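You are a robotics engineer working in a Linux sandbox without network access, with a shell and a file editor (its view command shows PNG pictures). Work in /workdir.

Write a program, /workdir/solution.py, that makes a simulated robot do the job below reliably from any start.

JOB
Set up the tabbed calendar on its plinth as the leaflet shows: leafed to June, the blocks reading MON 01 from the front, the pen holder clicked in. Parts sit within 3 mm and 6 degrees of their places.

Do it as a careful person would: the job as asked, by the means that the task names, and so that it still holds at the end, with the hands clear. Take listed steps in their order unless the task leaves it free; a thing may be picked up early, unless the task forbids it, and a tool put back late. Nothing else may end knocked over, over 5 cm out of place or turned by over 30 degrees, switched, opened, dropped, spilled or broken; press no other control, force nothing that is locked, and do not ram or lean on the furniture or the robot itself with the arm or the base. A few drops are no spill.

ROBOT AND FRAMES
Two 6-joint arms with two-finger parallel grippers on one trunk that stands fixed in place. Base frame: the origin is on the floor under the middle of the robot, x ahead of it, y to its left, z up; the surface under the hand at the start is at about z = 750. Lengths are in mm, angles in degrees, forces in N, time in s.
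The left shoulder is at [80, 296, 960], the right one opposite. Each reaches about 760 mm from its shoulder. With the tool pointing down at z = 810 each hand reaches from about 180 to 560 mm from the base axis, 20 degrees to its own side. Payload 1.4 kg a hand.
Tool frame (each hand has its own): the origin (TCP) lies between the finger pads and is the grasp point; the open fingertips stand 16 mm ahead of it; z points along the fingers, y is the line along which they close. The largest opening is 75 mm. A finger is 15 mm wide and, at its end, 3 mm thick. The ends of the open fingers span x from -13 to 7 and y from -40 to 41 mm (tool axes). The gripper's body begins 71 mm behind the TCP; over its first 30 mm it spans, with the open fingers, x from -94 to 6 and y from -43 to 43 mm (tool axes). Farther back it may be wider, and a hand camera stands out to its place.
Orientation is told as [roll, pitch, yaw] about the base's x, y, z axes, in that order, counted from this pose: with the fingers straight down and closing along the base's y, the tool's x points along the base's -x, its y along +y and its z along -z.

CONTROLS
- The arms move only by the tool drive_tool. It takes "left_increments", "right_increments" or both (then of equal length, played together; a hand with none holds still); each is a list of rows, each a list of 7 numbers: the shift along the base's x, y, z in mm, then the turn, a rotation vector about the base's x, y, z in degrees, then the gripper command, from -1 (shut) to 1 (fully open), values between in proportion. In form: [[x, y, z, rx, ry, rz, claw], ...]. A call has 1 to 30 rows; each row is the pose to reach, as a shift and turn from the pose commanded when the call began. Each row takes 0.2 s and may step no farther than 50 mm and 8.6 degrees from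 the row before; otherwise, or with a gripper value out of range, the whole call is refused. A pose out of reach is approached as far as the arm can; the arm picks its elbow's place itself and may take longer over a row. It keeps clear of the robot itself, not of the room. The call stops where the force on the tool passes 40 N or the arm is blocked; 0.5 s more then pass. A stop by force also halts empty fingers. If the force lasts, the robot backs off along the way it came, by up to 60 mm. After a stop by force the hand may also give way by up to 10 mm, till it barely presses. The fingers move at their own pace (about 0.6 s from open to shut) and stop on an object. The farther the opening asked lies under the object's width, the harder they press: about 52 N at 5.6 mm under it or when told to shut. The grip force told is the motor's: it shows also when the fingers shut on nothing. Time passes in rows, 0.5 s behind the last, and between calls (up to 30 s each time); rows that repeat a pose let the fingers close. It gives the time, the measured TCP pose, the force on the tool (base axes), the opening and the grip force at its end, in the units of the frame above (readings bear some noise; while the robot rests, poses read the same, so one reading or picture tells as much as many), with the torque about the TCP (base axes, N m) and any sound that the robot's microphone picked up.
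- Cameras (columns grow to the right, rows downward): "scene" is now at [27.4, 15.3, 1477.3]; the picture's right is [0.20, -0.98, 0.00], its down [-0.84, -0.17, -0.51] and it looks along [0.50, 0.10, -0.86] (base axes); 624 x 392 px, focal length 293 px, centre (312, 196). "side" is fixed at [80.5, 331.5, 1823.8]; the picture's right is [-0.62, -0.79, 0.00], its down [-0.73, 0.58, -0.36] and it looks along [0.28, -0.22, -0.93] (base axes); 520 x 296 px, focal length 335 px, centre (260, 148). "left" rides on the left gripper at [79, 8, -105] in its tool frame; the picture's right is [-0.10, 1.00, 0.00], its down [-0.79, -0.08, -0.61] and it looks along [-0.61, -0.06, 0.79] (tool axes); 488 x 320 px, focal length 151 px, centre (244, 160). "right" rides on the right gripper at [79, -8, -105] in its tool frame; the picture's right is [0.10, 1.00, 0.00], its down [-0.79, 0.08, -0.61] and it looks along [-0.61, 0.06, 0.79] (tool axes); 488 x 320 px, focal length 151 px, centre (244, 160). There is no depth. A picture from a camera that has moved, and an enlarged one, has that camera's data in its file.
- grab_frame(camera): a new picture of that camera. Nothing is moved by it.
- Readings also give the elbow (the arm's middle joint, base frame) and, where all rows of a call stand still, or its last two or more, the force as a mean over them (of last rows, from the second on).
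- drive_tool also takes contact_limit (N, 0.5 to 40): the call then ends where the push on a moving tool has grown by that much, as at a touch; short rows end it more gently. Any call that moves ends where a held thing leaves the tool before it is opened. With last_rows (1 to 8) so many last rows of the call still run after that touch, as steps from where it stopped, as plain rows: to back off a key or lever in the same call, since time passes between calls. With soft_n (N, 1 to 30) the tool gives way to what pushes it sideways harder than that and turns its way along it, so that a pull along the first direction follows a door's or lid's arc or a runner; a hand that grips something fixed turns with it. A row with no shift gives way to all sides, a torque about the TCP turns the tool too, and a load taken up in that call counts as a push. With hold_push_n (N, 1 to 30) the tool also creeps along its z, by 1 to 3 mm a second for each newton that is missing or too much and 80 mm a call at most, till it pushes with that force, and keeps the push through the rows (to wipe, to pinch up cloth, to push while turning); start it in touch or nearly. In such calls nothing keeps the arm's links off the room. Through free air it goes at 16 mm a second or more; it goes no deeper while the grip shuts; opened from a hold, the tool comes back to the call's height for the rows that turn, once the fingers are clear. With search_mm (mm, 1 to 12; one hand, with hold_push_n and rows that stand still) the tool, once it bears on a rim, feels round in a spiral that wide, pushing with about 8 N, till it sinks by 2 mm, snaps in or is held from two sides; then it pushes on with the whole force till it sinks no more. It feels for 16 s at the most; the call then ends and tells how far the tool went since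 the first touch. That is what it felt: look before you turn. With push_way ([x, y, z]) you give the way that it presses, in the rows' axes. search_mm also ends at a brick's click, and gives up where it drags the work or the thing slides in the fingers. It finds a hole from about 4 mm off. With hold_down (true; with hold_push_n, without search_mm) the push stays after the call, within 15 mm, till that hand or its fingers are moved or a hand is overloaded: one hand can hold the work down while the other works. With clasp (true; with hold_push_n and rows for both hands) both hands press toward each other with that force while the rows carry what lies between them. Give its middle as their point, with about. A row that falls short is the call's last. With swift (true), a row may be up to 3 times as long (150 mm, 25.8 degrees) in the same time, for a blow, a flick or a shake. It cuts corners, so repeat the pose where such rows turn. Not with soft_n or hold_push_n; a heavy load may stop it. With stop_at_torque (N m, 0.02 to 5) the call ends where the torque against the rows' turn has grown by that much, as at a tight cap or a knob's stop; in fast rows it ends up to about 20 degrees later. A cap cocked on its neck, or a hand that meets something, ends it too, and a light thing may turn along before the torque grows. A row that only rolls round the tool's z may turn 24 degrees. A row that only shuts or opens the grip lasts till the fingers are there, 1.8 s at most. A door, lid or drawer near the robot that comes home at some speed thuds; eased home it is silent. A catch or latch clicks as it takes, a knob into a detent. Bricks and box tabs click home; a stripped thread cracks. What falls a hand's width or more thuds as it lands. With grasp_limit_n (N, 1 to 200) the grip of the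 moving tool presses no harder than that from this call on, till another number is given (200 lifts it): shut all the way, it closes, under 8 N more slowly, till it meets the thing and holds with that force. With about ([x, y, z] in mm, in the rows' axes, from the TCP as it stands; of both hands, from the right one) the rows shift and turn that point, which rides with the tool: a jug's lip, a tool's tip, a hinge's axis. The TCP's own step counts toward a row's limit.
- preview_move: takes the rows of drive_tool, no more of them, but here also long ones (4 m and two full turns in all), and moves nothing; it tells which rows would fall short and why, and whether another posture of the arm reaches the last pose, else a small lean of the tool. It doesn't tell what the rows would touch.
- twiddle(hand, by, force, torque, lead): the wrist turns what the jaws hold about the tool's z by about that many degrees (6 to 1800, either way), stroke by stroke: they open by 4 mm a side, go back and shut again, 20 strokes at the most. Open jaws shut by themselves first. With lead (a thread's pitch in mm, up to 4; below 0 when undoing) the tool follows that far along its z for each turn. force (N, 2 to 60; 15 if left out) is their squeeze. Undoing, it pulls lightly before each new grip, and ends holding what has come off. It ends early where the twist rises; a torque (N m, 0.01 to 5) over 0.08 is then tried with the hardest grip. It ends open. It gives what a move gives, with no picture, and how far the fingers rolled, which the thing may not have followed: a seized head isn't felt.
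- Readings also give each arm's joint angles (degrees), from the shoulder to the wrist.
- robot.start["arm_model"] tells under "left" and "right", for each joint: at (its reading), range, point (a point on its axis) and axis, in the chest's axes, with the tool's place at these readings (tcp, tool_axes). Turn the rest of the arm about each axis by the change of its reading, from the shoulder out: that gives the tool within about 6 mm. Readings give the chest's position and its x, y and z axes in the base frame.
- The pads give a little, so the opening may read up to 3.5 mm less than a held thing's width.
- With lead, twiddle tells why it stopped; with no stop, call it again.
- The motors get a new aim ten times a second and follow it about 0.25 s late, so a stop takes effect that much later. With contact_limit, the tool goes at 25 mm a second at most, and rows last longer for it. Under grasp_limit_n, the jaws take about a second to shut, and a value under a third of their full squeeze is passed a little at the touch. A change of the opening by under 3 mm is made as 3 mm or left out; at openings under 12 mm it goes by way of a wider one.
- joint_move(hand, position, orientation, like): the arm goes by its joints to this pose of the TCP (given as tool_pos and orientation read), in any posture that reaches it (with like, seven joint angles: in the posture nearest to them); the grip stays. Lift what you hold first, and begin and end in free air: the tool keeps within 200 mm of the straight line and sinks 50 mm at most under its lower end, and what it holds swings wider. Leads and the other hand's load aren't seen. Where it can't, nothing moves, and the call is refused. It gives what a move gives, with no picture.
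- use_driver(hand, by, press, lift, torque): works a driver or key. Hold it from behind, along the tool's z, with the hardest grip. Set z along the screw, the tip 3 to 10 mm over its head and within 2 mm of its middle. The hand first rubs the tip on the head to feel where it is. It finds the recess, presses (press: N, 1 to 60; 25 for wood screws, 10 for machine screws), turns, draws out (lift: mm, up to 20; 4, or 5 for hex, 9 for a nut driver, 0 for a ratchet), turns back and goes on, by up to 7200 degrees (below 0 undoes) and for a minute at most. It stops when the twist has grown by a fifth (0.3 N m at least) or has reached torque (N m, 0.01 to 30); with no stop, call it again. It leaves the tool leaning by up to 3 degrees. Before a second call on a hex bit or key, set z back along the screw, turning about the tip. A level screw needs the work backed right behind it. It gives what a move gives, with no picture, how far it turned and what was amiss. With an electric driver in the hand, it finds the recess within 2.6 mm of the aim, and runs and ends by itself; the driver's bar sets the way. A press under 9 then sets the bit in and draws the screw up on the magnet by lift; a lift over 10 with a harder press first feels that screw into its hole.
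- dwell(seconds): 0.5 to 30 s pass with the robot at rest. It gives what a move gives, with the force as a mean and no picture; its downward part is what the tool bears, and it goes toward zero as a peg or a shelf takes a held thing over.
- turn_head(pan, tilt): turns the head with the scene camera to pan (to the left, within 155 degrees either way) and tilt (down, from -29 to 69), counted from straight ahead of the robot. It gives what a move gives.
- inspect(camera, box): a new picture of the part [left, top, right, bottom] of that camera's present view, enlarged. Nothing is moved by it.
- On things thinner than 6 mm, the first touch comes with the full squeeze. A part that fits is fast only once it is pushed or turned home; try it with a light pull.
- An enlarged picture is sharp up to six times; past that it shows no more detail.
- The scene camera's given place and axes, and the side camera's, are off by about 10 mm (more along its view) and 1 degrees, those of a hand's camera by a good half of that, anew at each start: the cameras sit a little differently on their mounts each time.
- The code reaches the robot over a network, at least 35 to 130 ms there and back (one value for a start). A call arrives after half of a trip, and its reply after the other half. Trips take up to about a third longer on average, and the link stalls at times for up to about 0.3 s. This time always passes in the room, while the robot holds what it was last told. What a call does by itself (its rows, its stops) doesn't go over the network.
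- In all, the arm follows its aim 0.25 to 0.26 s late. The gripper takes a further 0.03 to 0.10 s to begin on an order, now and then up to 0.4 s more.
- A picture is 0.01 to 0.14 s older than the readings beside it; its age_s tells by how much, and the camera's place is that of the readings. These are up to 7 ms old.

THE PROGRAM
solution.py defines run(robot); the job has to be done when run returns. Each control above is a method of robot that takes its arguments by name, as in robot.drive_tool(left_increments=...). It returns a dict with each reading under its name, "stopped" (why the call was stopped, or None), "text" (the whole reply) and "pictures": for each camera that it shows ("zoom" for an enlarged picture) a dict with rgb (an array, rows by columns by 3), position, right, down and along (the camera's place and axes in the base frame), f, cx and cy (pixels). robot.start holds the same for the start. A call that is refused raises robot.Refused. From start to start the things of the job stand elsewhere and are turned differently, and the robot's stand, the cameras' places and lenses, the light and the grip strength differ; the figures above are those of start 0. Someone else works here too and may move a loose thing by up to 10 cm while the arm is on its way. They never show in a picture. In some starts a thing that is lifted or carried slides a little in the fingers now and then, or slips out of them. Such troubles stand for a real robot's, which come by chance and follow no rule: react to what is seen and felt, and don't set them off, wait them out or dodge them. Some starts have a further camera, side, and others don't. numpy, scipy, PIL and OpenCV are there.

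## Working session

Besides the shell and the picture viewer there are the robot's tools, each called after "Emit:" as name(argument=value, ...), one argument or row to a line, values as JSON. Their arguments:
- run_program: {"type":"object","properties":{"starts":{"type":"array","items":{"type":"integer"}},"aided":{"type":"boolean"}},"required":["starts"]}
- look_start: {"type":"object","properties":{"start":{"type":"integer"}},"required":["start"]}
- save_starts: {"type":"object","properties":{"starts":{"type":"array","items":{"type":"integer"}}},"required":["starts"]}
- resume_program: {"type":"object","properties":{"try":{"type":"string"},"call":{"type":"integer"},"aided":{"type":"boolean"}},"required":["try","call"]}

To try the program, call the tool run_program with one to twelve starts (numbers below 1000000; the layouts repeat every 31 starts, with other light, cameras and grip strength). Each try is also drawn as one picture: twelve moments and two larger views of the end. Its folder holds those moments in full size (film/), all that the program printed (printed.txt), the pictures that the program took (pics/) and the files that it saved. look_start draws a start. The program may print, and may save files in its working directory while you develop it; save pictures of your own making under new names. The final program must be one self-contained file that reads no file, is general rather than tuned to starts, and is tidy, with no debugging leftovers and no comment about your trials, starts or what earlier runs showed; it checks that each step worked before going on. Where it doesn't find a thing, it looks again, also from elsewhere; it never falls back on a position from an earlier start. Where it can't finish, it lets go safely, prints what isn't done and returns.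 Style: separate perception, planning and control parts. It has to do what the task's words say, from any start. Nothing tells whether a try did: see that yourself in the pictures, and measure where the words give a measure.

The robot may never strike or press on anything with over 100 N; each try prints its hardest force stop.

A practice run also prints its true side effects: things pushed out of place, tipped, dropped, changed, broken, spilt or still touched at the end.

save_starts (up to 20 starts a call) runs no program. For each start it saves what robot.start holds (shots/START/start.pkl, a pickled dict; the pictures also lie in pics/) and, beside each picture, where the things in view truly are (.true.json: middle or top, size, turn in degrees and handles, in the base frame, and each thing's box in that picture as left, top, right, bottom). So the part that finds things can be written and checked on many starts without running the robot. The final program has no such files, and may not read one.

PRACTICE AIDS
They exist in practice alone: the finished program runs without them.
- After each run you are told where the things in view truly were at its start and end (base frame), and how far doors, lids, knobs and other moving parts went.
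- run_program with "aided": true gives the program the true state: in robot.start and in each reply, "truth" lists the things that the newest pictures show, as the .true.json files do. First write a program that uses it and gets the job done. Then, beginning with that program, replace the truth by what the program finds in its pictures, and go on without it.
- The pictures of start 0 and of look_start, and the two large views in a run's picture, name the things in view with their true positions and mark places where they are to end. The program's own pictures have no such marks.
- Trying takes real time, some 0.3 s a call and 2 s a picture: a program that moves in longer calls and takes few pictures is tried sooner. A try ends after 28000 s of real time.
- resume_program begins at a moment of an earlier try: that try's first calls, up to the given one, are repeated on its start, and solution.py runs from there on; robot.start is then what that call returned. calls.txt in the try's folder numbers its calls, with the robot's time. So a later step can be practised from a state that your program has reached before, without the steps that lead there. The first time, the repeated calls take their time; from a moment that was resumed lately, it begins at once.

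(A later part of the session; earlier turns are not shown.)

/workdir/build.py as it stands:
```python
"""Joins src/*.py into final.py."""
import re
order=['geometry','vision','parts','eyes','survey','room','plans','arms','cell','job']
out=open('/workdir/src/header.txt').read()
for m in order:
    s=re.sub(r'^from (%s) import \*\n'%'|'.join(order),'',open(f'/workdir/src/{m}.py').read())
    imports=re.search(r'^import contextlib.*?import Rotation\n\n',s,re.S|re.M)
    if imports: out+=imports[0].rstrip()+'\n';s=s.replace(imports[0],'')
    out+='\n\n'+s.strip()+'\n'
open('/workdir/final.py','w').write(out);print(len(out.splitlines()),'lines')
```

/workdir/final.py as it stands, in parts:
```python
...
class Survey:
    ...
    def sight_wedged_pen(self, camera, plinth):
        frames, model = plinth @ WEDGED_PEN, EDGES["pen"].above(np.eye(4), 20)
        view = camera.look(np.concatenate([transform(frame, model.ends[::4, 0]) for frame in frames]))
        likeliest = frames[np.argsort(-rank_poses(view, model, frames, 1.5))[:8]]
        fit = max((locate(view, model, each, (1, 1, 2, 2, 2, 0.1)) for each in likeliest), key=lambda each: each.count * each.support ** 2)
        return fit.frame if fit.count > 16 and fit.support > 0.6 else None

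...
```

```bash
cd /workdir && sed -n 150,215p runs/123_start2028/log.txt; for s in 2025 2026 2027 2029 2030 2031; do echo $s; grep genexpr runs/123_start$s/log.txt | awk '{printf "%s/%s ", $3, $4}'; echo; done
```

```text
 [111] sight_block_red 0.91 29 [-0.6 -1.   0.  -0.6 -0.  -0.9] wk 0.86
## is_seated_red True [ 1.  -0.6  0.   0.2 -0.6 -1. ] call 282 t 373.2 cube[ 0.7 -0.6 -0.3] 0/0 cale[ 0.6 -0.3 -0.8] 0/76 bloc[-0.4  0.4 -0.3] 0/0 cube[ 1.7 -0.6 -0.3] 0/0
 [112] sight_large_plinth 0.77 62 [-0. -0. -0.  0. -0. -0.] wk 0.64
 [113] sight_large_rack 0.87 41 [-0.   0.  -0.1  0.  -0.  -0.1] wk 0.69
 [114] sight_socketed_holder 0.8 59 [-0.4  0.   0.1  0.3  0.6  0. ] wk 0.74
## is_seated_holder False [100.  125.   16.1  -0.6   0.3   0.1] call 285 t 373.2 cube[ 0.7 -0.6 -0.3] 0/0 cale[ 0.6 -0.3 -0.8] 0/76 bloc[-0.4  0.4 -0.3] 0/0 cube[ 1.7 -0.6 -0.3] 0/0
 [115] sight_base 1.0 37 [-0.3 -2.2 -0.9 -0.1  0.9  0.2] wk 1.0
 [116] sight_socketed_holder 0.71 48 [-0.3  0.3 -0.7 -1.1  0.2  0. ] wk 0.66
 [117] measure_grip_holder 0.8 20 [-0.2 -0.1 -5.5  0.   0.7 -0. ] wk 0.55
 [118] measure_grip_holder 0.91 21 [-0. -0. -0. -0.  0.  0.] wk 0.79
 [119] sight_plinth_past_holder 1.0 40 [-1.5  0.1  0.2 -0.2  0.1  0.5] wk 1.0
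 [120] sight_plinth_past_holder 0.81 52 [ 1.3 -3.5 -0.7  0.6 -0.3 -0.2] wk 0.77
## hover holder right true-believed [ 2.4  1.8 -2.5] tilt 16 15 toolz [-0.1  0.3 -1. ] grip [-0.6  0.2 -5.6 -0.  -0.7 -0. ] call 305
## touched true-believed [ 3.1  0.5 -0.8] shift [-0.8  0.9  1.7] call 307
## seat_holder None  call 318 t 414.8 
 [121] sight_large_plinth 0.74 51 [-0. -0.  0.  0. -0.  0.] wk 0.61
 [122] sight_large_plinth 0.75 52 [-0.  0.  0.  0. -0. -0.] wk 0.63
 [123] sight_socketed_holder 0.84 63 [ 0.  -0.1  0.2  1.6 -0.7 -0. ] wk 0.81
## is_seated_holder True [ 0.1  0.   0.2  0.7  1.6 -0. ] call 322 t 417.7 cube[ 0.7 -0.6 -0.3] 0/0 cale[ 0.6 -0.3 -0.8] 0/76 bloc[-0.4  0.4 -0.3] 0/0 cube[ 1.7 -0.6 -0.3] 0/0 hold[ 1.4 -0.7  0. ] -133/2
 [124] <genexpr> 0.44 8 [ 0.5  0.1  0.9  0.1  0.3 -0. ] wk 0.32
 [125] <genexpr> 0.3 10 [ 0.3 -0.3  0.9  0.3 -0.1  0. ] wk 0.18
 [126] <genexpr> 0.62 30 [ 0.1  2.  -2.2  0.4 -0.   0. ] wk 0.4
 [127] <genexpr> 0.44 7 [ 0.1  0.7 -0.8  0.7  0.2  0. ] wk 0.39
 [128] <genexpr> 0.39 7 [-0.1  0.4 -0.7 -3.3  0.7 -0. ] wk 0.29
 [129] <genexpr> 0.27 13 [-1.   0.1 -2.1  1.8  0.9  0. ] wk 0.25
 [130] <genexpr> 0.28 13 [ 0.4  0.6 -0.   0.7  0.5  0. ] wk 0.27
 [131] <genexpr> 0.26 13 [ 0.6  0.6  0.3 -0.3 -1.   0. ] wk 0.2
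## probe True
## holder_is_upright False [ 0.4 -0.2 -0. ] m5 call 323 t 417.7 cube[ 0.7 -0.6 -0.3] 0/0 cale[ 0.6 -0.3 -0.8] 0/76 bloc[-0.4  0.4 -0.3] 0/0 cube[ 1.7 -0.6 -0.3] 0/0 hold[ 1.4 -0.7  0. ] -133/2
 [132] sight_base 1.0 40 [-2.3 -0.3  0.2 -0.   0.2  0.4] wk 1.0
## bed_holder None  call 348 t 447.0 
 [133] sight_large_plinth 0.76 52 [-0.1  0.2  0.   0.  -0.  -0. ] wk 0.65
 [134] sight_socketed_holder 0.85 62 [-0.1 -0.   0.1  0.4  0.1  0. ] wk 0.8
 [135] <genexpr> 0.44 8 [ 0.2  1.4 -1.3  1.5 -1.7  0. ] wk 0.37
 [136] <genexpr> 0.44 8 [ 0.4  1.2 -0.7 -0.4 -1.   0. ] wk 0.31
 [137] <genexpr> 0.19 8 [ 0.5  0.4  0.3 -0.   0.3 -0. ] wk 0.06
 [138] <genexpr> 0.22 10 [ 0.1  0.3 -0.3 -0.6  0.9 -0. ] wk 0.19
 [139] <genexpr> 0.31 13 [-1.2 -0.3 -2.  -0.1  1.2 -0. ] wk 0.29
 [140] <genexpr> 0.22 11 [ 0.4  0.   0.7 -0.2 -0.5  0. ] wk 0.17
 [141] <genexpr> 0.25 12 [ 0.2  0.3 -0.2  0.6 -0.5  0. ] wk 0.21
 [142] <genexpr> 0.21 10 [ 0.1  0.   0.2 -0.2 -0.7  0. ] wk 0.18
## probe False
## holder_is_upright True [ 0.4 -0.2 -0. ] m5 call 352 t 449.9 cube[ 0.7 -0.6 -0.3] 0/0 cale[ 0.6 -0.3 -0.8] 0/76 bloc[-0.4 -0.6 -0.3] 0/0 cube[ 0.7 -0.6 -0.3] 0/0 hold[0.4 0.3 0. ] -134/0
 [143] sight_large_plinth 0.75 51 [-0. -0.  0.  0. -0.  0.] wk 0.63
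 [144] sight_large_rack 0.88 46 [-1.8  0.4 -0.1  0.  -0.   1.8] wk 0.7
 [145] sight_socketed_pen 0.8 28 [-0.2  1.7 -0.4  2.  -0.2  0. ] wk 0.6
## is_seated_pen False [156.1 124.7 -19.4   0.3   2.    1.9] call 355 t 449.9 cube[ 0.7 -0.6 -0.3] 0/0 cale[ 0.6 -0.3 -0.8] 0/76 bloc[-0.4 -0.6 -0.3] 0/0 cube[ 0.7 -0.6 -0.3] 0/0 hold[0.4 0.3 0. ] -134/0
 [146] sight_base 0.98 42 [-1.  -0.3 -0.9 -0.7  0.1  0.5] wk 0.96
 [147] sight_socketed_pen 0.95 42 [-1.3  1.1  0.7  1.9  0.  -0. ] wk 0.94
 [148] measure_grip_pen 0.72 28 [ 0.1 -0.  -0.8 -0.1  0.2  0. ] wk 0.6
 [149] measure_grip_pen 0.72 28 [ 0.1  0.1 -0.9 -0.  -0.2  0. ] wk 0.61
 [150] sight_plinth_past_pen 0.71 79 [-1.9 -0.5  0.5 -1.   0.1  0.5] wk 0.64
 [151] sight_plinth_past_pen 0.7 63 [ 0.5 -1.1  0.1 -0.1 -0.  -0.2] wk 0.66
## hover pen right true-believed [-3.  -1.1  3.6] tilt 0 0 toolz [ 0. -0. -1.] grip [ 0.2 -0.1 -1.7 -0.1 -0.1  0. ] call 380
 [152] measure_grip_pen 0.52 20 [ 0.  -0.1 -0.9  0.1  0.   0. ] wk 0.42
 [153] measure_grip_pen 0.58 22 [-0.7  0.1 -1.4  0.4  2.2 -0. ] wk 0.48
 [154] measure_grip_pen 0.51 20 [-0.   0.  -2.5 -0.   0.3 -0. ] wk 0.41
 [155] measure_grip_pen 0.55 23 [-1.3 -0.  -2.3 -0.1  2.5  0. ] wk 0.46
## seat_pen None  call 390 t 497.1 
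 [156] sight_large_plinth 0.67 45 [ 0.  0.  0.  0. -0.  0.] wk 0.52
 [157] sight_large_plinth 0.69 46 [-0. -0.  0.  0. -0. -0.] wk 0.55
 [158] sight_socketed_pen 0.76 31 [ 0.  -0.8  0.1 -2.4 -0.7  0. ] wk 0.74
## is_seated_pen True [ 0.8  0.   0.1  0.7 -2.4  0. ] call 394 t 500.0 cube[ 0.7 -0.6 -0.3] 0/0 cale[ 0.6 -0.3 -0.8] 0/76 bloc[-0.4 -0.6 -0.3] 0/0 cube[ 0.7 -0.6 -0.3] 0/0 pen[-2.6 -0.7  0. ] -160/3 hold[0.4 0.3 0. ] -134/0
 [159] inspect_calendar 0.87 62 [ 0.3 -0.5  0.5  0.2  1.  -0.1] wk 0.83
 [160] inspect_calendar 0.79 51 [-0.1  0.   0.   0.  -0.   0. ] wk 0.7
## shows_june True [ 0.4 -0.2 -0. ] m5 call 395 t 500.0 cube[ 0.7 -0.6 -0.3] 0/0 cale[ 0.6 -0.3 -0.8] 0/76 bloc[-0.4 -0.6 -0.3] 0/0 cube[ 0.7 -0.6 -0.3] 0/0 pen[-2.6 -0.7  0. ] -160/3 hold[0.4 0.3 0. ] -134/0
2025
0.56/10 0.29/14 0.5/9 0.27/15 0.35/7 0.31/15 0.5/9 0.44/8 0.38/6 0.23/7 0.22/10 0.44/7 0.41/17 0.27/14 0.31/14 0.39/7 
2026
0.39/7 0.5/9 0.24/9 0.5/9 0.28/5 0.44/8 0.44/8 0.3/15 0.37/6 0.33/6 0.39/7 0.33/6 0.39/7 0.15/7 0.44/8 0.39/7 
2027
0.5/8 0.44/7 0.39/7 0.44/8 0.27/13 0.32/19 0.5/8 0.41/7 0.5/4 0.45/7 0.37/10 0.44/8 0.39/7 0.44/8 0.45/8 0.45/9 
2029
0.5/9 0.27/8 0.28/14 0.34/12 0.3/15 0.16/7 0.25/12 0.28/14 
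2030
0.38/6 0.24/12 0.38/6 0.3/14 0.33/16 0.19/10 0.23/11 0.11/6 0.5/9 0.5/9 0.27/11 0.32/19 0.26/12 0.24/10 0.25/12 0.3/15 
2031
0.45/8 0.39/7 0.31/13 0.4/8 0.4/8 0.45/9 0.38/6 0.44/8 0.39/7 0.5/8 0.4/7 0.42/6 0.39/15 0.49/8 0.49/8 0.56/10 
```

```bash
cd /workdir && grep -n "def find_socketed" -A22 final.py; grep -n "def is_seated" -A28 final.py; for d in runs/122_* runs/121_*; do echo $d; grep -n "genexpr\|^##" $d/log.txt | cut -c1-140 | head -50; done
```

```text
1266:    def find_socketed(self, name, camera):
1267-        for base in sorted(("rack", "plinth"), key=lambda each: each != self.layout.bases.get(name, "rack")):
1268-            if camera is self.head:
1269-                seen = self.layout[base] if self.find(base, camera) else None
1270-            else:
1271-                seen = self.sight_base(camera, base) if base in self.layout.poses else None
1272-            frame = None if seen is None else self.sight_socketed(camera, name, base, seen)
1273-            if frame is not None:
1274-                self.layout.note(name, self.layout[base] @ inverse(seen) @ frame)
1275-                return True
1276-        return False
1277-
1278-    def sight_part(self, camera, name):
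1279-        """A small part's pose as a hand sees it from near by, or None."""
1280-        base = self.layout.socket_of(name)
1281-        if base is None:
1282-            return (self.sight_block if name in BLOCK_SIZES else self.sight_rod)(camera, name, self.layout[name])
1283-        seen = self.sight_base(camera, base)
1284-        if seen is not None and (name, base) == ("holder", "plinth"):
1285-            return seen @ self.layout.on_plinth(name)
1286-        return None if seen is None else self.sight_socketed(camera, name, base, seen)
1287-
1288-    def sight_plinth_past(self, camera, name, held, guess, doubt):
2730:    def is_seated(self, name):
2731-        self.find("plinth")
2732-        if any(arm.carries for arm in self.arms):
2733-            return False
2734-        self.find(name)
2735-        return sits_in_seat(name, self.layout.on_plinth(name)) and (self.clicked if name == "holder" else not self.askew.get(name))
2736-
2737-    def seat(self, name):
2738-        """Takes a small part, unless a hand has it already, and brings it to its seat or to a stop on the way.
2739-
2740-        A holder that is in its hole is only pressed on: a pull would lift the plinth.
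2741-        """
2742-        if name == "holder" and self.layout.socket_of(name) == "plinth":
2743-            return self.bed_holder()
2744-        if not any(arm.carries for arm in self.arms):
2745-            self.move = (plan_block_move if name in BLOCK_SIZES else plan_rod_move)(self.layout, self.arms[::-1], name)
2746-            need(self.move is not None, f"the {TITLES[name]} is out of reach")
2747-            self.survey.remember_desk(name)
2748-            if not self.grasp(self.move):
2749-                return self.move.arm.back_off()
2750-            self.lift(self.move)
2751-        elif name in BLOCK_SIZES and self.move.misses >= 2:
2752-            self.move = plan_retreat(self.layout, self.move) or self.move
2753-        put = {"holder": self.plug_in, "pen": self.put_in_holder}.get(name, self.put_in_pocket)
2754-        (put if self.move.base == "plinth" else self.set_down)(self.move)
2755-        self.leave(self.move)
2756-        self.askew[name] = name in BLOCK_SIZES and self.move.base == "plinth" and self.survey.sits_askew(self.move.arm.camera, name)
2757-
2758-    def grasp(self, move):
runs/122_start2017
4: [4] <genexpr> 0.83 40 [-0.5  0.1  0.   0.2  0.4  0. ] wk 0.58
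5: [5] <genexpr> 0.84 37 [-0.5  0.1  0.3 -0.   2.1  0. ] wk 0.64
6: [6] <genexpr> 0.5 20 [ 0.2 -0.1  0.1 -0.5 -0.4  0. ] wk 0.18
7: [7] <genexpr> 0.46 18 [ 0.3  0.3 -0.   0.2 -0.4  0. ] wk 0.23
8: [8] <genexpr> 0.81 39 [0.2 0.2 1.2 1.1 1.3 0. ] wk 0.55
9: [9] <genexpr> 0.79 30 [-0.2 -0.  -0.2 -1.2 -1.5  0. ] wk 0.58
10: [10] <genexpr> 0.45 18 [ 0.4  0.3  0.4  0.3  1.7 -0. ] wk 0.22
11: [11] <genexpr> 0.79 30 [-0.3 -0.1  0.1 -1.4  0.2  0. ] wk 0.58
12:## is_seated_pen False [  0.7  -6.1  27.2 -24.2  -3.1   0.1] call 4 t 561.5 cube[-0.3 -0.6 -0.3] 0/0 cale[ 0.6  0.7 -0.8] -1/76 bloc[-0.4
13: [12] <genexpr>_pen 0.66 43 [ 2.1 -0.2 -7.7 -1.2  1.8  0.7] wk 0.63
18:## hover pen right true-believed [1.9 0.2 0.4] tilt 3 0 toolz [ 0.4  0.4 -0.8] grip [ 3.5  0.3 -6.9 -0.2  2.3  0. ] call 30
20:## seat_pen None  call 40 t 602.3 
24:## is_seated_pen True [-0.9 -0.7 -0.2 -2.3  2.3 -0. ] call 44 t 605.6 cube[-0.3 -0.6 -0.3] 0/0 cale[ 0.6  0.7 -0.8] -1/76 bloc[-0.4  0.4 
runs/121_start2017
1:## is_ready False  call 2 t 4.6 
46:## get_ready None  call 49 t 60.6 
47:## is_ready True  call 49 t 60.6 
49:## plinth_is_handy False  call 50 t 60.6 
51:## move_plinth None  call 87 t 105.1 
53:## plinth_is_handy True  call 89 t 108.7 
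55:## calendar_stands False  call 90 t 108.7 
65:## watch [-0.1  3.4 21.3] 76.0 spread 28.75 cale[-1.4  2.7 21.2] 0/77 []
68:## watch [ 1.1 -1.4 11.7] 76.2 spread 28.75 cale[ 0.6 -1.3 11.2] 1/77 []
71:## watch [1.9 1.  2.4] 76.2 spread 28.75 cale[0.6 0.7 2.2] 0/77 []
73:## stand_calendar None  call 142 t 180.1 
78:## calendar_stands True [ 3.  3. -0.] m0 call 147 t 187.8 cale[ 2.6  2.7 -0.8] 0/76
81:## shows_june False [ 3.  3. -0.] m0 call 148 t 187.8 cale[ 2.6  2.7 -0.8] 0/76
83:## turn_leaf None  call 159 t 206.6 
86:## shows_june False [ 1.4  1.4 -0. ] m1 call 161 t 210.3 cale[ 0.6  0.7 -0.8] -1/76
88:## turn_leaf None  call 172 t 228.3 
91:## shows_june False [ 1.7  0.8 -0. ] m2 call 174 t 232.2 cale[ 0.6  0.7 -0.8] -1/76
93:## turn_leaf None  call 182 t 247.2 
96:## shows_june False [ 1.2  0.9 -0. ] m3 call 184 t 250.8 cale[ 0.6  0.7 -0.8] -1/76
98:## turn_leaf None  call 195 t 268.6 
101:## shows_june False [ 2.2  0.1 -0. ] m4 call 197 t 272.5 cale[ 1.6 -0.3 -0.8] 0/76
103:## turn_leaf None  call 206 t 288.2 
106:## shows_june True [ 0.7  0.3 -0. ] m5 call 208 t 291.9 cale[-0.4 -0.3 -0.8] -1/76
110:## calendar_is_centred True [ 0.7  0.3 -0. ] m5 call 209 t 291.9 cale[-0.4 -0.3 -0.8] -1/76
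113:## is_seated_weekday False [352.4 -29.6 -13.    0.1   0.9   8.7] call 211 t 291.9 cale[-0.4 -0.3 -0.8] -1/76
119:## hover weekday right true-believed [ 0.5 -0.3 -0.4] tilt 12 10 toolz [ 0.1  0.6 -0.8] grip [ 0.1  1.1 -2.4 -0.2  0.1 -0. ] call 234
122:## askew weekday False 0.2 [-1.  -2.5 -1. ] 0.4 [-0.6 -2.5 -0.7] true -0.3 0
123:## seat_weekday None  call 245 t 326.8 
126:## is_seated_weekday True [-0.2 -1.3 -0.1 -2.7 -1.3 -0.9] call 248 t 332.9 cale[ 0.6 -0.3 -0.8] -1/76 bloc[-0.4 -0.6 -0.3] 0/0
129:## is_seated_white False [-36.8 -76.8 -12.1   0.1  -0.7  76.5] call 250 t 332.9 cale[ 0.6 -0.3 -0.8] -1/76 bloc[-0.4 -0.6 -0.3] 0/0
135:## hover white right true-believed [2.2 2.6 0.1] tilt 13 12 toolz [-0.1  0.6 -0.8] grip [-0.3  0.3 -1.6 -0.4 -0.2  0.1] call 272
138:## askew white False 1.4 [ 1.3 -0.3  0. ] 1.7 [ 1.7 -0.2  0.1] true -0.3 0
139:## seat_white None  call 283 t 368.8 
142:## is_seated_white True [ 0.9 -0.6  0.1  0.8  0.1  0.1] call 286 t 372.9 cube[ 0.7 -0.6 -0.3] 0/0 cale[-0.4  0.7 -0.8] 0/76 bloc[-0.4 -0
145:## is_seated_red False [ 170.5 -105.7  -11.8   -0.8   -2.6  132.7] call 288 t 372.9 cube[ 0.7 -0.6 -0.3] 0/0 cale[-0.4  0.7 -0.8] 0/76 b
149:## seat_red None  call 311 t 396.7 
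152:## is_seated_red False [196.1 -73.8 -12.4   0.3  -1.5 179.8] call 314 t 398.9 cube[ 0.7 -0.6 -0.3] 0/0 cale[-0.4  0.7 -0.8] 0/76 bloc[-0
159:## hover red right true-believed [ 0.8  1.2 -0.8] tilt 10 12 toolz [-0.2  0.1 -1. ] grip [ 1.  -0.4 -1.8 -0.3  4.8 -0.1] call 337
162:## askew red False None 1.9 [ 1.4  0.6 -1.5] true -0.3 0
163:## seat_red None  call 348 t 438.0 
166:## is_seated_red True [ 0.  -0.5  0.1  0.5 -1.6 -1.6] call 352 t 444.6 cube[ 0.7 -0.6 -0.3] 0/0 cale[-0.4  0.7 -0.8] 0/76 bloc[-0.4 -0.6
170:## is_seated_holder False [ 98.8 130.7  16.1  -0.5   0.5   0.4] call 355 t 444.6 cube[ 0.7 -0.6 -0.3] 0/0 cale[-0.4  0.7 -0.8] 0/76 bloc
177:## hover holder right true-believed [-1.9  1.4 -0.3] tilt 14 14 toolz [-0.1  0.2 -1. ] grip [-0.8  0.3 -3.7  0.2 -0.6 -0. ] call 380
178:## touched true-believed [-1.   1.8  0.8] shift [-0.3  0.3  0.5] call 382
180:## TROUBLE seat_holder the pen holder did not sink into its hole call 392 t 490.6 [0.0, 17.9]
182:## is_seated_holder False [ 98.9 130.7  16.1  -0.5   0.5   0.4] call 397 t 494.7 cube[ 0.7 -0.6 -0.3] 0/0 cale[-0.4  0.7 -0.8] 0/76 bloc
186:## hover holder right true-believed [0.2 1.6 0.3] tilt 16 15 toolz [-0.2 -0.1 -1. ] grip [-0.8  0.3 -3.7  0.2 -0.5 -0. ] call 407
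187:## touched true-believed [-2.2  1.5  0.2] shift [ 0. -0. -0.] call 409
188:## seat_holder None  call 422 t 519.4 
192:## is_seated_holder True [-0.1  0.1  0.1 -0.2  1.5  0. ] call 426 t 522.3 cube[ 0.7 -0.6 -0.3] 0/0 cale[-0.4  0.7 -0.8] 0/76 bloc[-0.4 -
```

View /workdir/runs/123_start2028/dbg_127_<genexpr>.jpg

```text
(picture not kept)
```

```bash
cd /workdir && cat runs/122_start2017/log.txt | cut -c1-170; cat runs/122_start2017/printed.txt; grep -n "def grasp" -A40 final.py | sed -n 1,70p; grep -n "    def find(self, name)" -A30 final.py; ls dev/pendata.py; sed -n 1,60p dev/pendata.py
```

```text
 [1] sight_large_plinth 0.67 48 [ 1.4  1.9 -0.   0.  -0.  -0.6] wk 0.5
 [2] sight_large_plinth 0.64 43 [-0. -0. -0.  0. -0.  0.] wk 0.5
 [3] sight_socketed_pen 0.07 2 [ 0.1  0.   0.   0.3  0.4 -0. ] wk 0.05
 [4] <genexpr> 0.83 40 [-0.5  0.1  0.   0.2  0.4  0. ] wk 0.58
 [5] <genexpr> 0.84 37 [-0.5  0.1  0.3 -0.   2.1  0. ] wk 0.64
 [6] <genexpr> 0.5 20 [ 0.2 -0.1  0.1 -0.5 -0.4  0. ] wk 0.18
 [7] <genexpr> 0.46 18 [ 0.3  0.3 -0.   0.2 -0.4  0. ] wk 0.23
 [8] <genexpr> 0.81 39 [0.2 0.2 1.2 1.1 1.3 0. ] wk 0.55
 [9] <genexpr> 0.79 30 [-0.2 -0.  -0.2 -1.2 -1.5  0. ] wk 0.58
 [10] <genexpr> 0.45 18 [ 0.4  0.3  0.4  0.3  1.7 -0. ] wk 0.22
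 [11] <genexpr> 0.79 30 [-0.3 -0.1  0.1 -1.4  0.2  0. ] wk 0.58
## is_seated_pen False [  0.7  -6.1  27.2 -24.2  -3.1   0.1] call 4 t 561.5 cube[-0.3 -0.6 -0.3] 0/0 cale[ 0.6  0.7 -0.8] -1/76 bloc[-0.4  0.4 -0.3] -1/0 cube[ 0.7 -0.6 -
 [12] <genexpr>_pen 0.66 43 [ 2.1 -0.2 -7.7 -1.2  1.8  0.7] wk 0.63
 [13] measure_grip_pen 0.73 36 [-1.1 -0.3 -7.6 -0.1 -2.4  0. ] wk 0.68
 [14] measure_grip_pen 0.84 41 [ 0.  -0.  -0.1 -0.1  0.1  0.1] wk 0.78
 [15] sight_plinth_past_pen 0.79 89 [-2.  -1.6 -0.  -0.1  0.2  0.1] wk 0.73
 [16] sight_plinth_past_pen 0.7 75 [-0.6  0.4 -0.1 -0.  -0.   0.2] wk 0.63
## hover pen right true-believed [1.9 0.2 0.4] tilt 3 0 toolz [ 0.4  0.4 -0.8] grip [ 3.5  0.3 -6.9 -0.2  2.3  0. ] call 30
 [17] measure_grip_pen 0.66 33 [-0.2  0.1 -0.1  0.  -0.7 -0. ] wk 0.62
## seat_pen None  call 40 t 602.3 
 [18] sight_large_plinth 0.66 44 [-0. -0. -0.  0. -0. -0.] wk 0.5
 [19] sight_large_plinth 0.66 44 [-0.  0. -0.  0. -0. -0.] wk 0.5
 [20] sight_socketed_pen 0.82 28 [-0.7  0.9 -0.2  2.3  2.3 -0. ] wk 0.71
## is_seated_pen True [-0.9 -0.7 -0.2 -2.3  2.3 -0. ] call 44 t 605.6 cube[-0.3 -0.6 -0.3] 0/0 cale[ 0.6  0.7 -0.8] -1/76 bloc[-0.4  0.4 -0.3] -1/0 cube[ 0.7 -0.6 -0.3] -
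True
2758:    def grasp(self, move):
2759-        """Shuts the fingers on a part. Tells False, with the part's pose put right, if it lies otherwise than was thought."""
2760-        arm, hand, name, grip = move.arm, move.arm.hand, move.name, move.grip
2761-        guess, up = self.layout[name], hover_for(name) * Z
2762-        hand.open_to(opening_for(name, grip, move.spare))
2763-        above = shifted(twisted(guess, move.twist) @ grip, up)
2764-        need(arm.go(above), f"there is no way to the {TITLES[name]}")
2765-        seen = self.survey.sight_part(arm.camera, name)
2766-        if seen is None and arm.go(above @ offset(z=-40)):
2767-            seen = self.survey.sight_part(arm.camera, name)
2768-        need(seen is not None, f"the {TITLES[name]} is not where it was")
2769-        if name in ROD_SIZES:
2770-            seen = pose(axes_from(seen[:3, 2], guess[:3, 1]), place_of(seen))
2771-        goal = twisted(seen, move.twist) @ grip
2772-        before = shifted(goal, 0.55 * (up - up @ goal[:3, 1] * goal[:3, 1]))
2773-        if (np.abs(difference(seen, guess)) > [15, 15, 10, 15, 15, 15]).any() or hand.path_through([before, goal]) is None:
2774-            self.layout.note(name, seen)
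2775-            return False
2776-        arm.close_in(goal, before, within=1.5)
2777-        if has_fallen(name, seen):
2778-            hand.press(shifted(goal, -3 * Z), -1.5 * Z)
2779-        hand.open_to(0, grasp_limit_n=200)
2780-        need(arm.holds(opening_for(name, grip) - 1, 4), f"the fingers missed the {TITLES[name]}")
2781-        return True
2782-
2783-    def lift(self, move):
2784-        arm, name = move.arm, move.name
2785-        arm.hand.glide(shifted(arm.hand.pose, hover_for(name) * Z), pace=0.3)
2786-        need(arm.holds(opening_for(name, move.grip) - 2, 3.5), f"the {TITLES[name]} slipped from the fingers")
2787-        self.layout.note_taken(name)
2788-        arm.carry(balls_of(name, move.grip, 10))
2789-        self.grip = move.grip
2790-        self.measure_grip(move)
2791-
2792-    def measure_grip(self, move, proof=0.45):
2793-        """Tells whether the held part shows near where it last was, or near where it was taken."""
2794-        for guess in (self.grip, move.grip):
2795-            grip = move.arm.camera.measure_grip(move.name, guess, proof)
2796-            if grip is not None:
2797-                self.grip = grip
2798-                return True
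2493:    def find(self, name):
2494-        need(any(self.survey.find(name, camera) for camera in self.cameras()), f"the {TITLES[name]} is nowhere to be seen")
2495-        self.park()
2496-        return self.layout[name]
2497-
2498-    def get_ready(self):
2499-        """Finds the things, and calibrates both hands on the plinth."""
2500-        need(self.survey.find_desk(), "the desk pad with the plinth is nowhere to be seen")
2501-        plinth = self.layout["plinth"]
2502-        for name in ("calendar", "rack", "holder", "pen", *BLOCK_SIZES):
2503-            self.survey.find(name, self.survey.head)
2504-        for arm in self.arms:
2505-            arm.calibrate(plinth, self.layout.corners("calendar"))
2506-            arm.park()
2507-        self.left.calibrated = self.right.calibrated = length(difference(self.find("plinth"), plinth)) < 3
2508-
2509-    def is_ready(self):
2510-        return all(arm.calibrated for arm in self.arms)
2511-
2512-    # ---- the plinth ----
2513-
2514-    def plinth_is_handy(self):
2515-        plinth = self.find("plinth")
2516-        return abs(wrap(yaw_of(plinth) - yaw_of(self.layout["pad"]))) <= 8 and setting_room(self.right, plinth) > 7
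2517-
2518-    def move_plinth(self):
2519-        plan = plan_plinth_move(self.layout, self.arms)
2520-        need(plan is not None, "there is no room to move the plinth")
2521-        arm, grip, way = plan
2522-        hand, plinth = arm.hand, self.layout["plinth"]
2523-        hand.open_to(FULL_OPENING)
dev/pendata.py
from lab3 import *
import glob,re,json
def zooms(d):
    calls=[int(l.split()[0]) for l in open(d+'/calls.txt') if l.split()[-1]=='inspect'];pics=sorted(glob.glob(d+'/pics/*_zoom.png'),key=lambda p:int(os.path.basename(p).split('_')[0]))
    return dict(zip(calls,pics)) if len(calls)==len(pics) else None
def view(path,arm):
    p=json.load(open(path[:-3]+'json'));p['rgb']=cv2.imread(path)[:,:,::-1];v=View(p,arm.camera.mount)
    for side in(1,-1): v.hide(finger_points(FINGER_HULL,side,arm.hand.opening),2)
    v.hide(box_corners([-60,-50,-90],[14,50,-56]),2);return v
def cases():
    for d in sorted(glob.glob('/workdir/runs/1[012]*')):
        if int(os.path.basename(d)[:3])<102 or not os.path.exists(d+'/log.txt'): continue
        m=re.search(r'## hover pen \w+ true-believed \[([^\]]*)\] tilt (\S+) .*call (\d+)',open(d+'/log.txt').read());z=zooms(d)
        if not m or not z: continue
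        n=int(m[3]);j=pickle.load(open(f'{d}/hover_{n}.pkl','rb'));b=[c for c in z if c<=n];a=[c for c in z if c>n]
        if a and has_fallen('pen',j.layout['pen'])==False: yield os.path.basename(d),j,np.array(m[1].split(),float),[z[b[-4]],z[b[-3]],z[a[0]]]
    j=pickle.load(open('/workdir/runs/121_start2017/hover_487.pkl','rb'))
    yield 'FAIL',j,np.zeros(3),[f'/workdir/runs/120_start2017/pics/{k}_zoom.png' for k in(486,490,500)]
```

```bash
cd /workdir && grep -n "fit.count > 16 and fit.support > 0.6 else None" src/*.py && sed -i 's/fit.count > 16 and fit.support > 0.6 else None/fit.count > 16 and fit.support > 0.7 else None/' src/survey.py && python3 build.py && diff final.py backup/final_123.py; cp final.py backup/final_124.py; cp -r src backup/src_124; cp final.py solution.py; python3 -m pyflakes solution.py 2>&1 | head; grep -n "truth\|open(\|pickle\|imwrite\|savez\|TODO\|debug" solution.py; grep -n "print(" solution.py; grep -n "#" solution.py | grep -v "# ===\|# ----" | head -30
```

```text
src/survey.py:182:        return fit.frame if fit.count > 16 and fit.support > 0.6 else None
2985 lines
1218c1218
<         return fit.frame if fit.count > 16 and fit.support > 0.7 else None
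---
>         return fit.frame if fit.count > 16 and fit.support > 0.6 else None
python3.13: No module named pyflakes
2572:        self.swing_open()
2630:    def swing_open(self):
1241:            return self.find_by_print(camera)
1296:    def learn_print(self):
1304:    def find_by_print(self, camera):
2563:            self.survey.learn_print()
2949:                print(f"Trouble: {trouble}.")
2985:    print("Not done: " + "; ".join(undone) + "." if undone else "The calendar is set up.")
20:# Geometry: poses are 4 x 4 matrices, lengths are mm, angles are degrees
140:# Perception, general part: pictures, and fitting models of parts to them
598:# The parts: their sizes, and edge models of them
603:# Plinth frame: origin in the middle of its top, x to its right, y to its back.
613:# Block frames: origin in the middle, z up; the weekday block reads MON from -y.
617:# Calendar frame: origin in the middle of the ring axis, x to the right, y from foot to rings,
618:# z out of the front page.
633:# Holder, pen and rack frames: origin in the middle of the underside, z up.
646:# Where the loose parts are to end, in the plinth's frame.
650:# The holes that the rods stand in: a rod's pose there, how much of it is hidden, and its play.
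655:# On the plinth: the poses of a pen that leans in the holder's mouth with only its point inside.
659:# The poses in which the loose parts come to rest on a level top, with their middles over the origin.
789:# Letters as strokes between the points of a 9 x 9 grid. A face is given by its turn from the
790:# block's top, its text, the height and middle of that text, and each letter's middle and width.
890:# Tool frame. The outline of the finger on the +y side, with y counted from its pad.
925:# Perception: the cameras
1039:# Perception: finding the things on the desk
1351:# Planning: what stands in the way, and routes round it
1548:# Planning: where things stand, and how the hands take and move them
1685:# How far the fingers point back and down: at the tab, and over the top.
1780:# Leafing draws the calendar to the left and to the front, so it is set down a little to the right and behind.
2028:# Control: kinematics, and a hand that makes up for friction and offsets
2342:# Control: the robot at its desk
2452:# Control: the job, step by step
```

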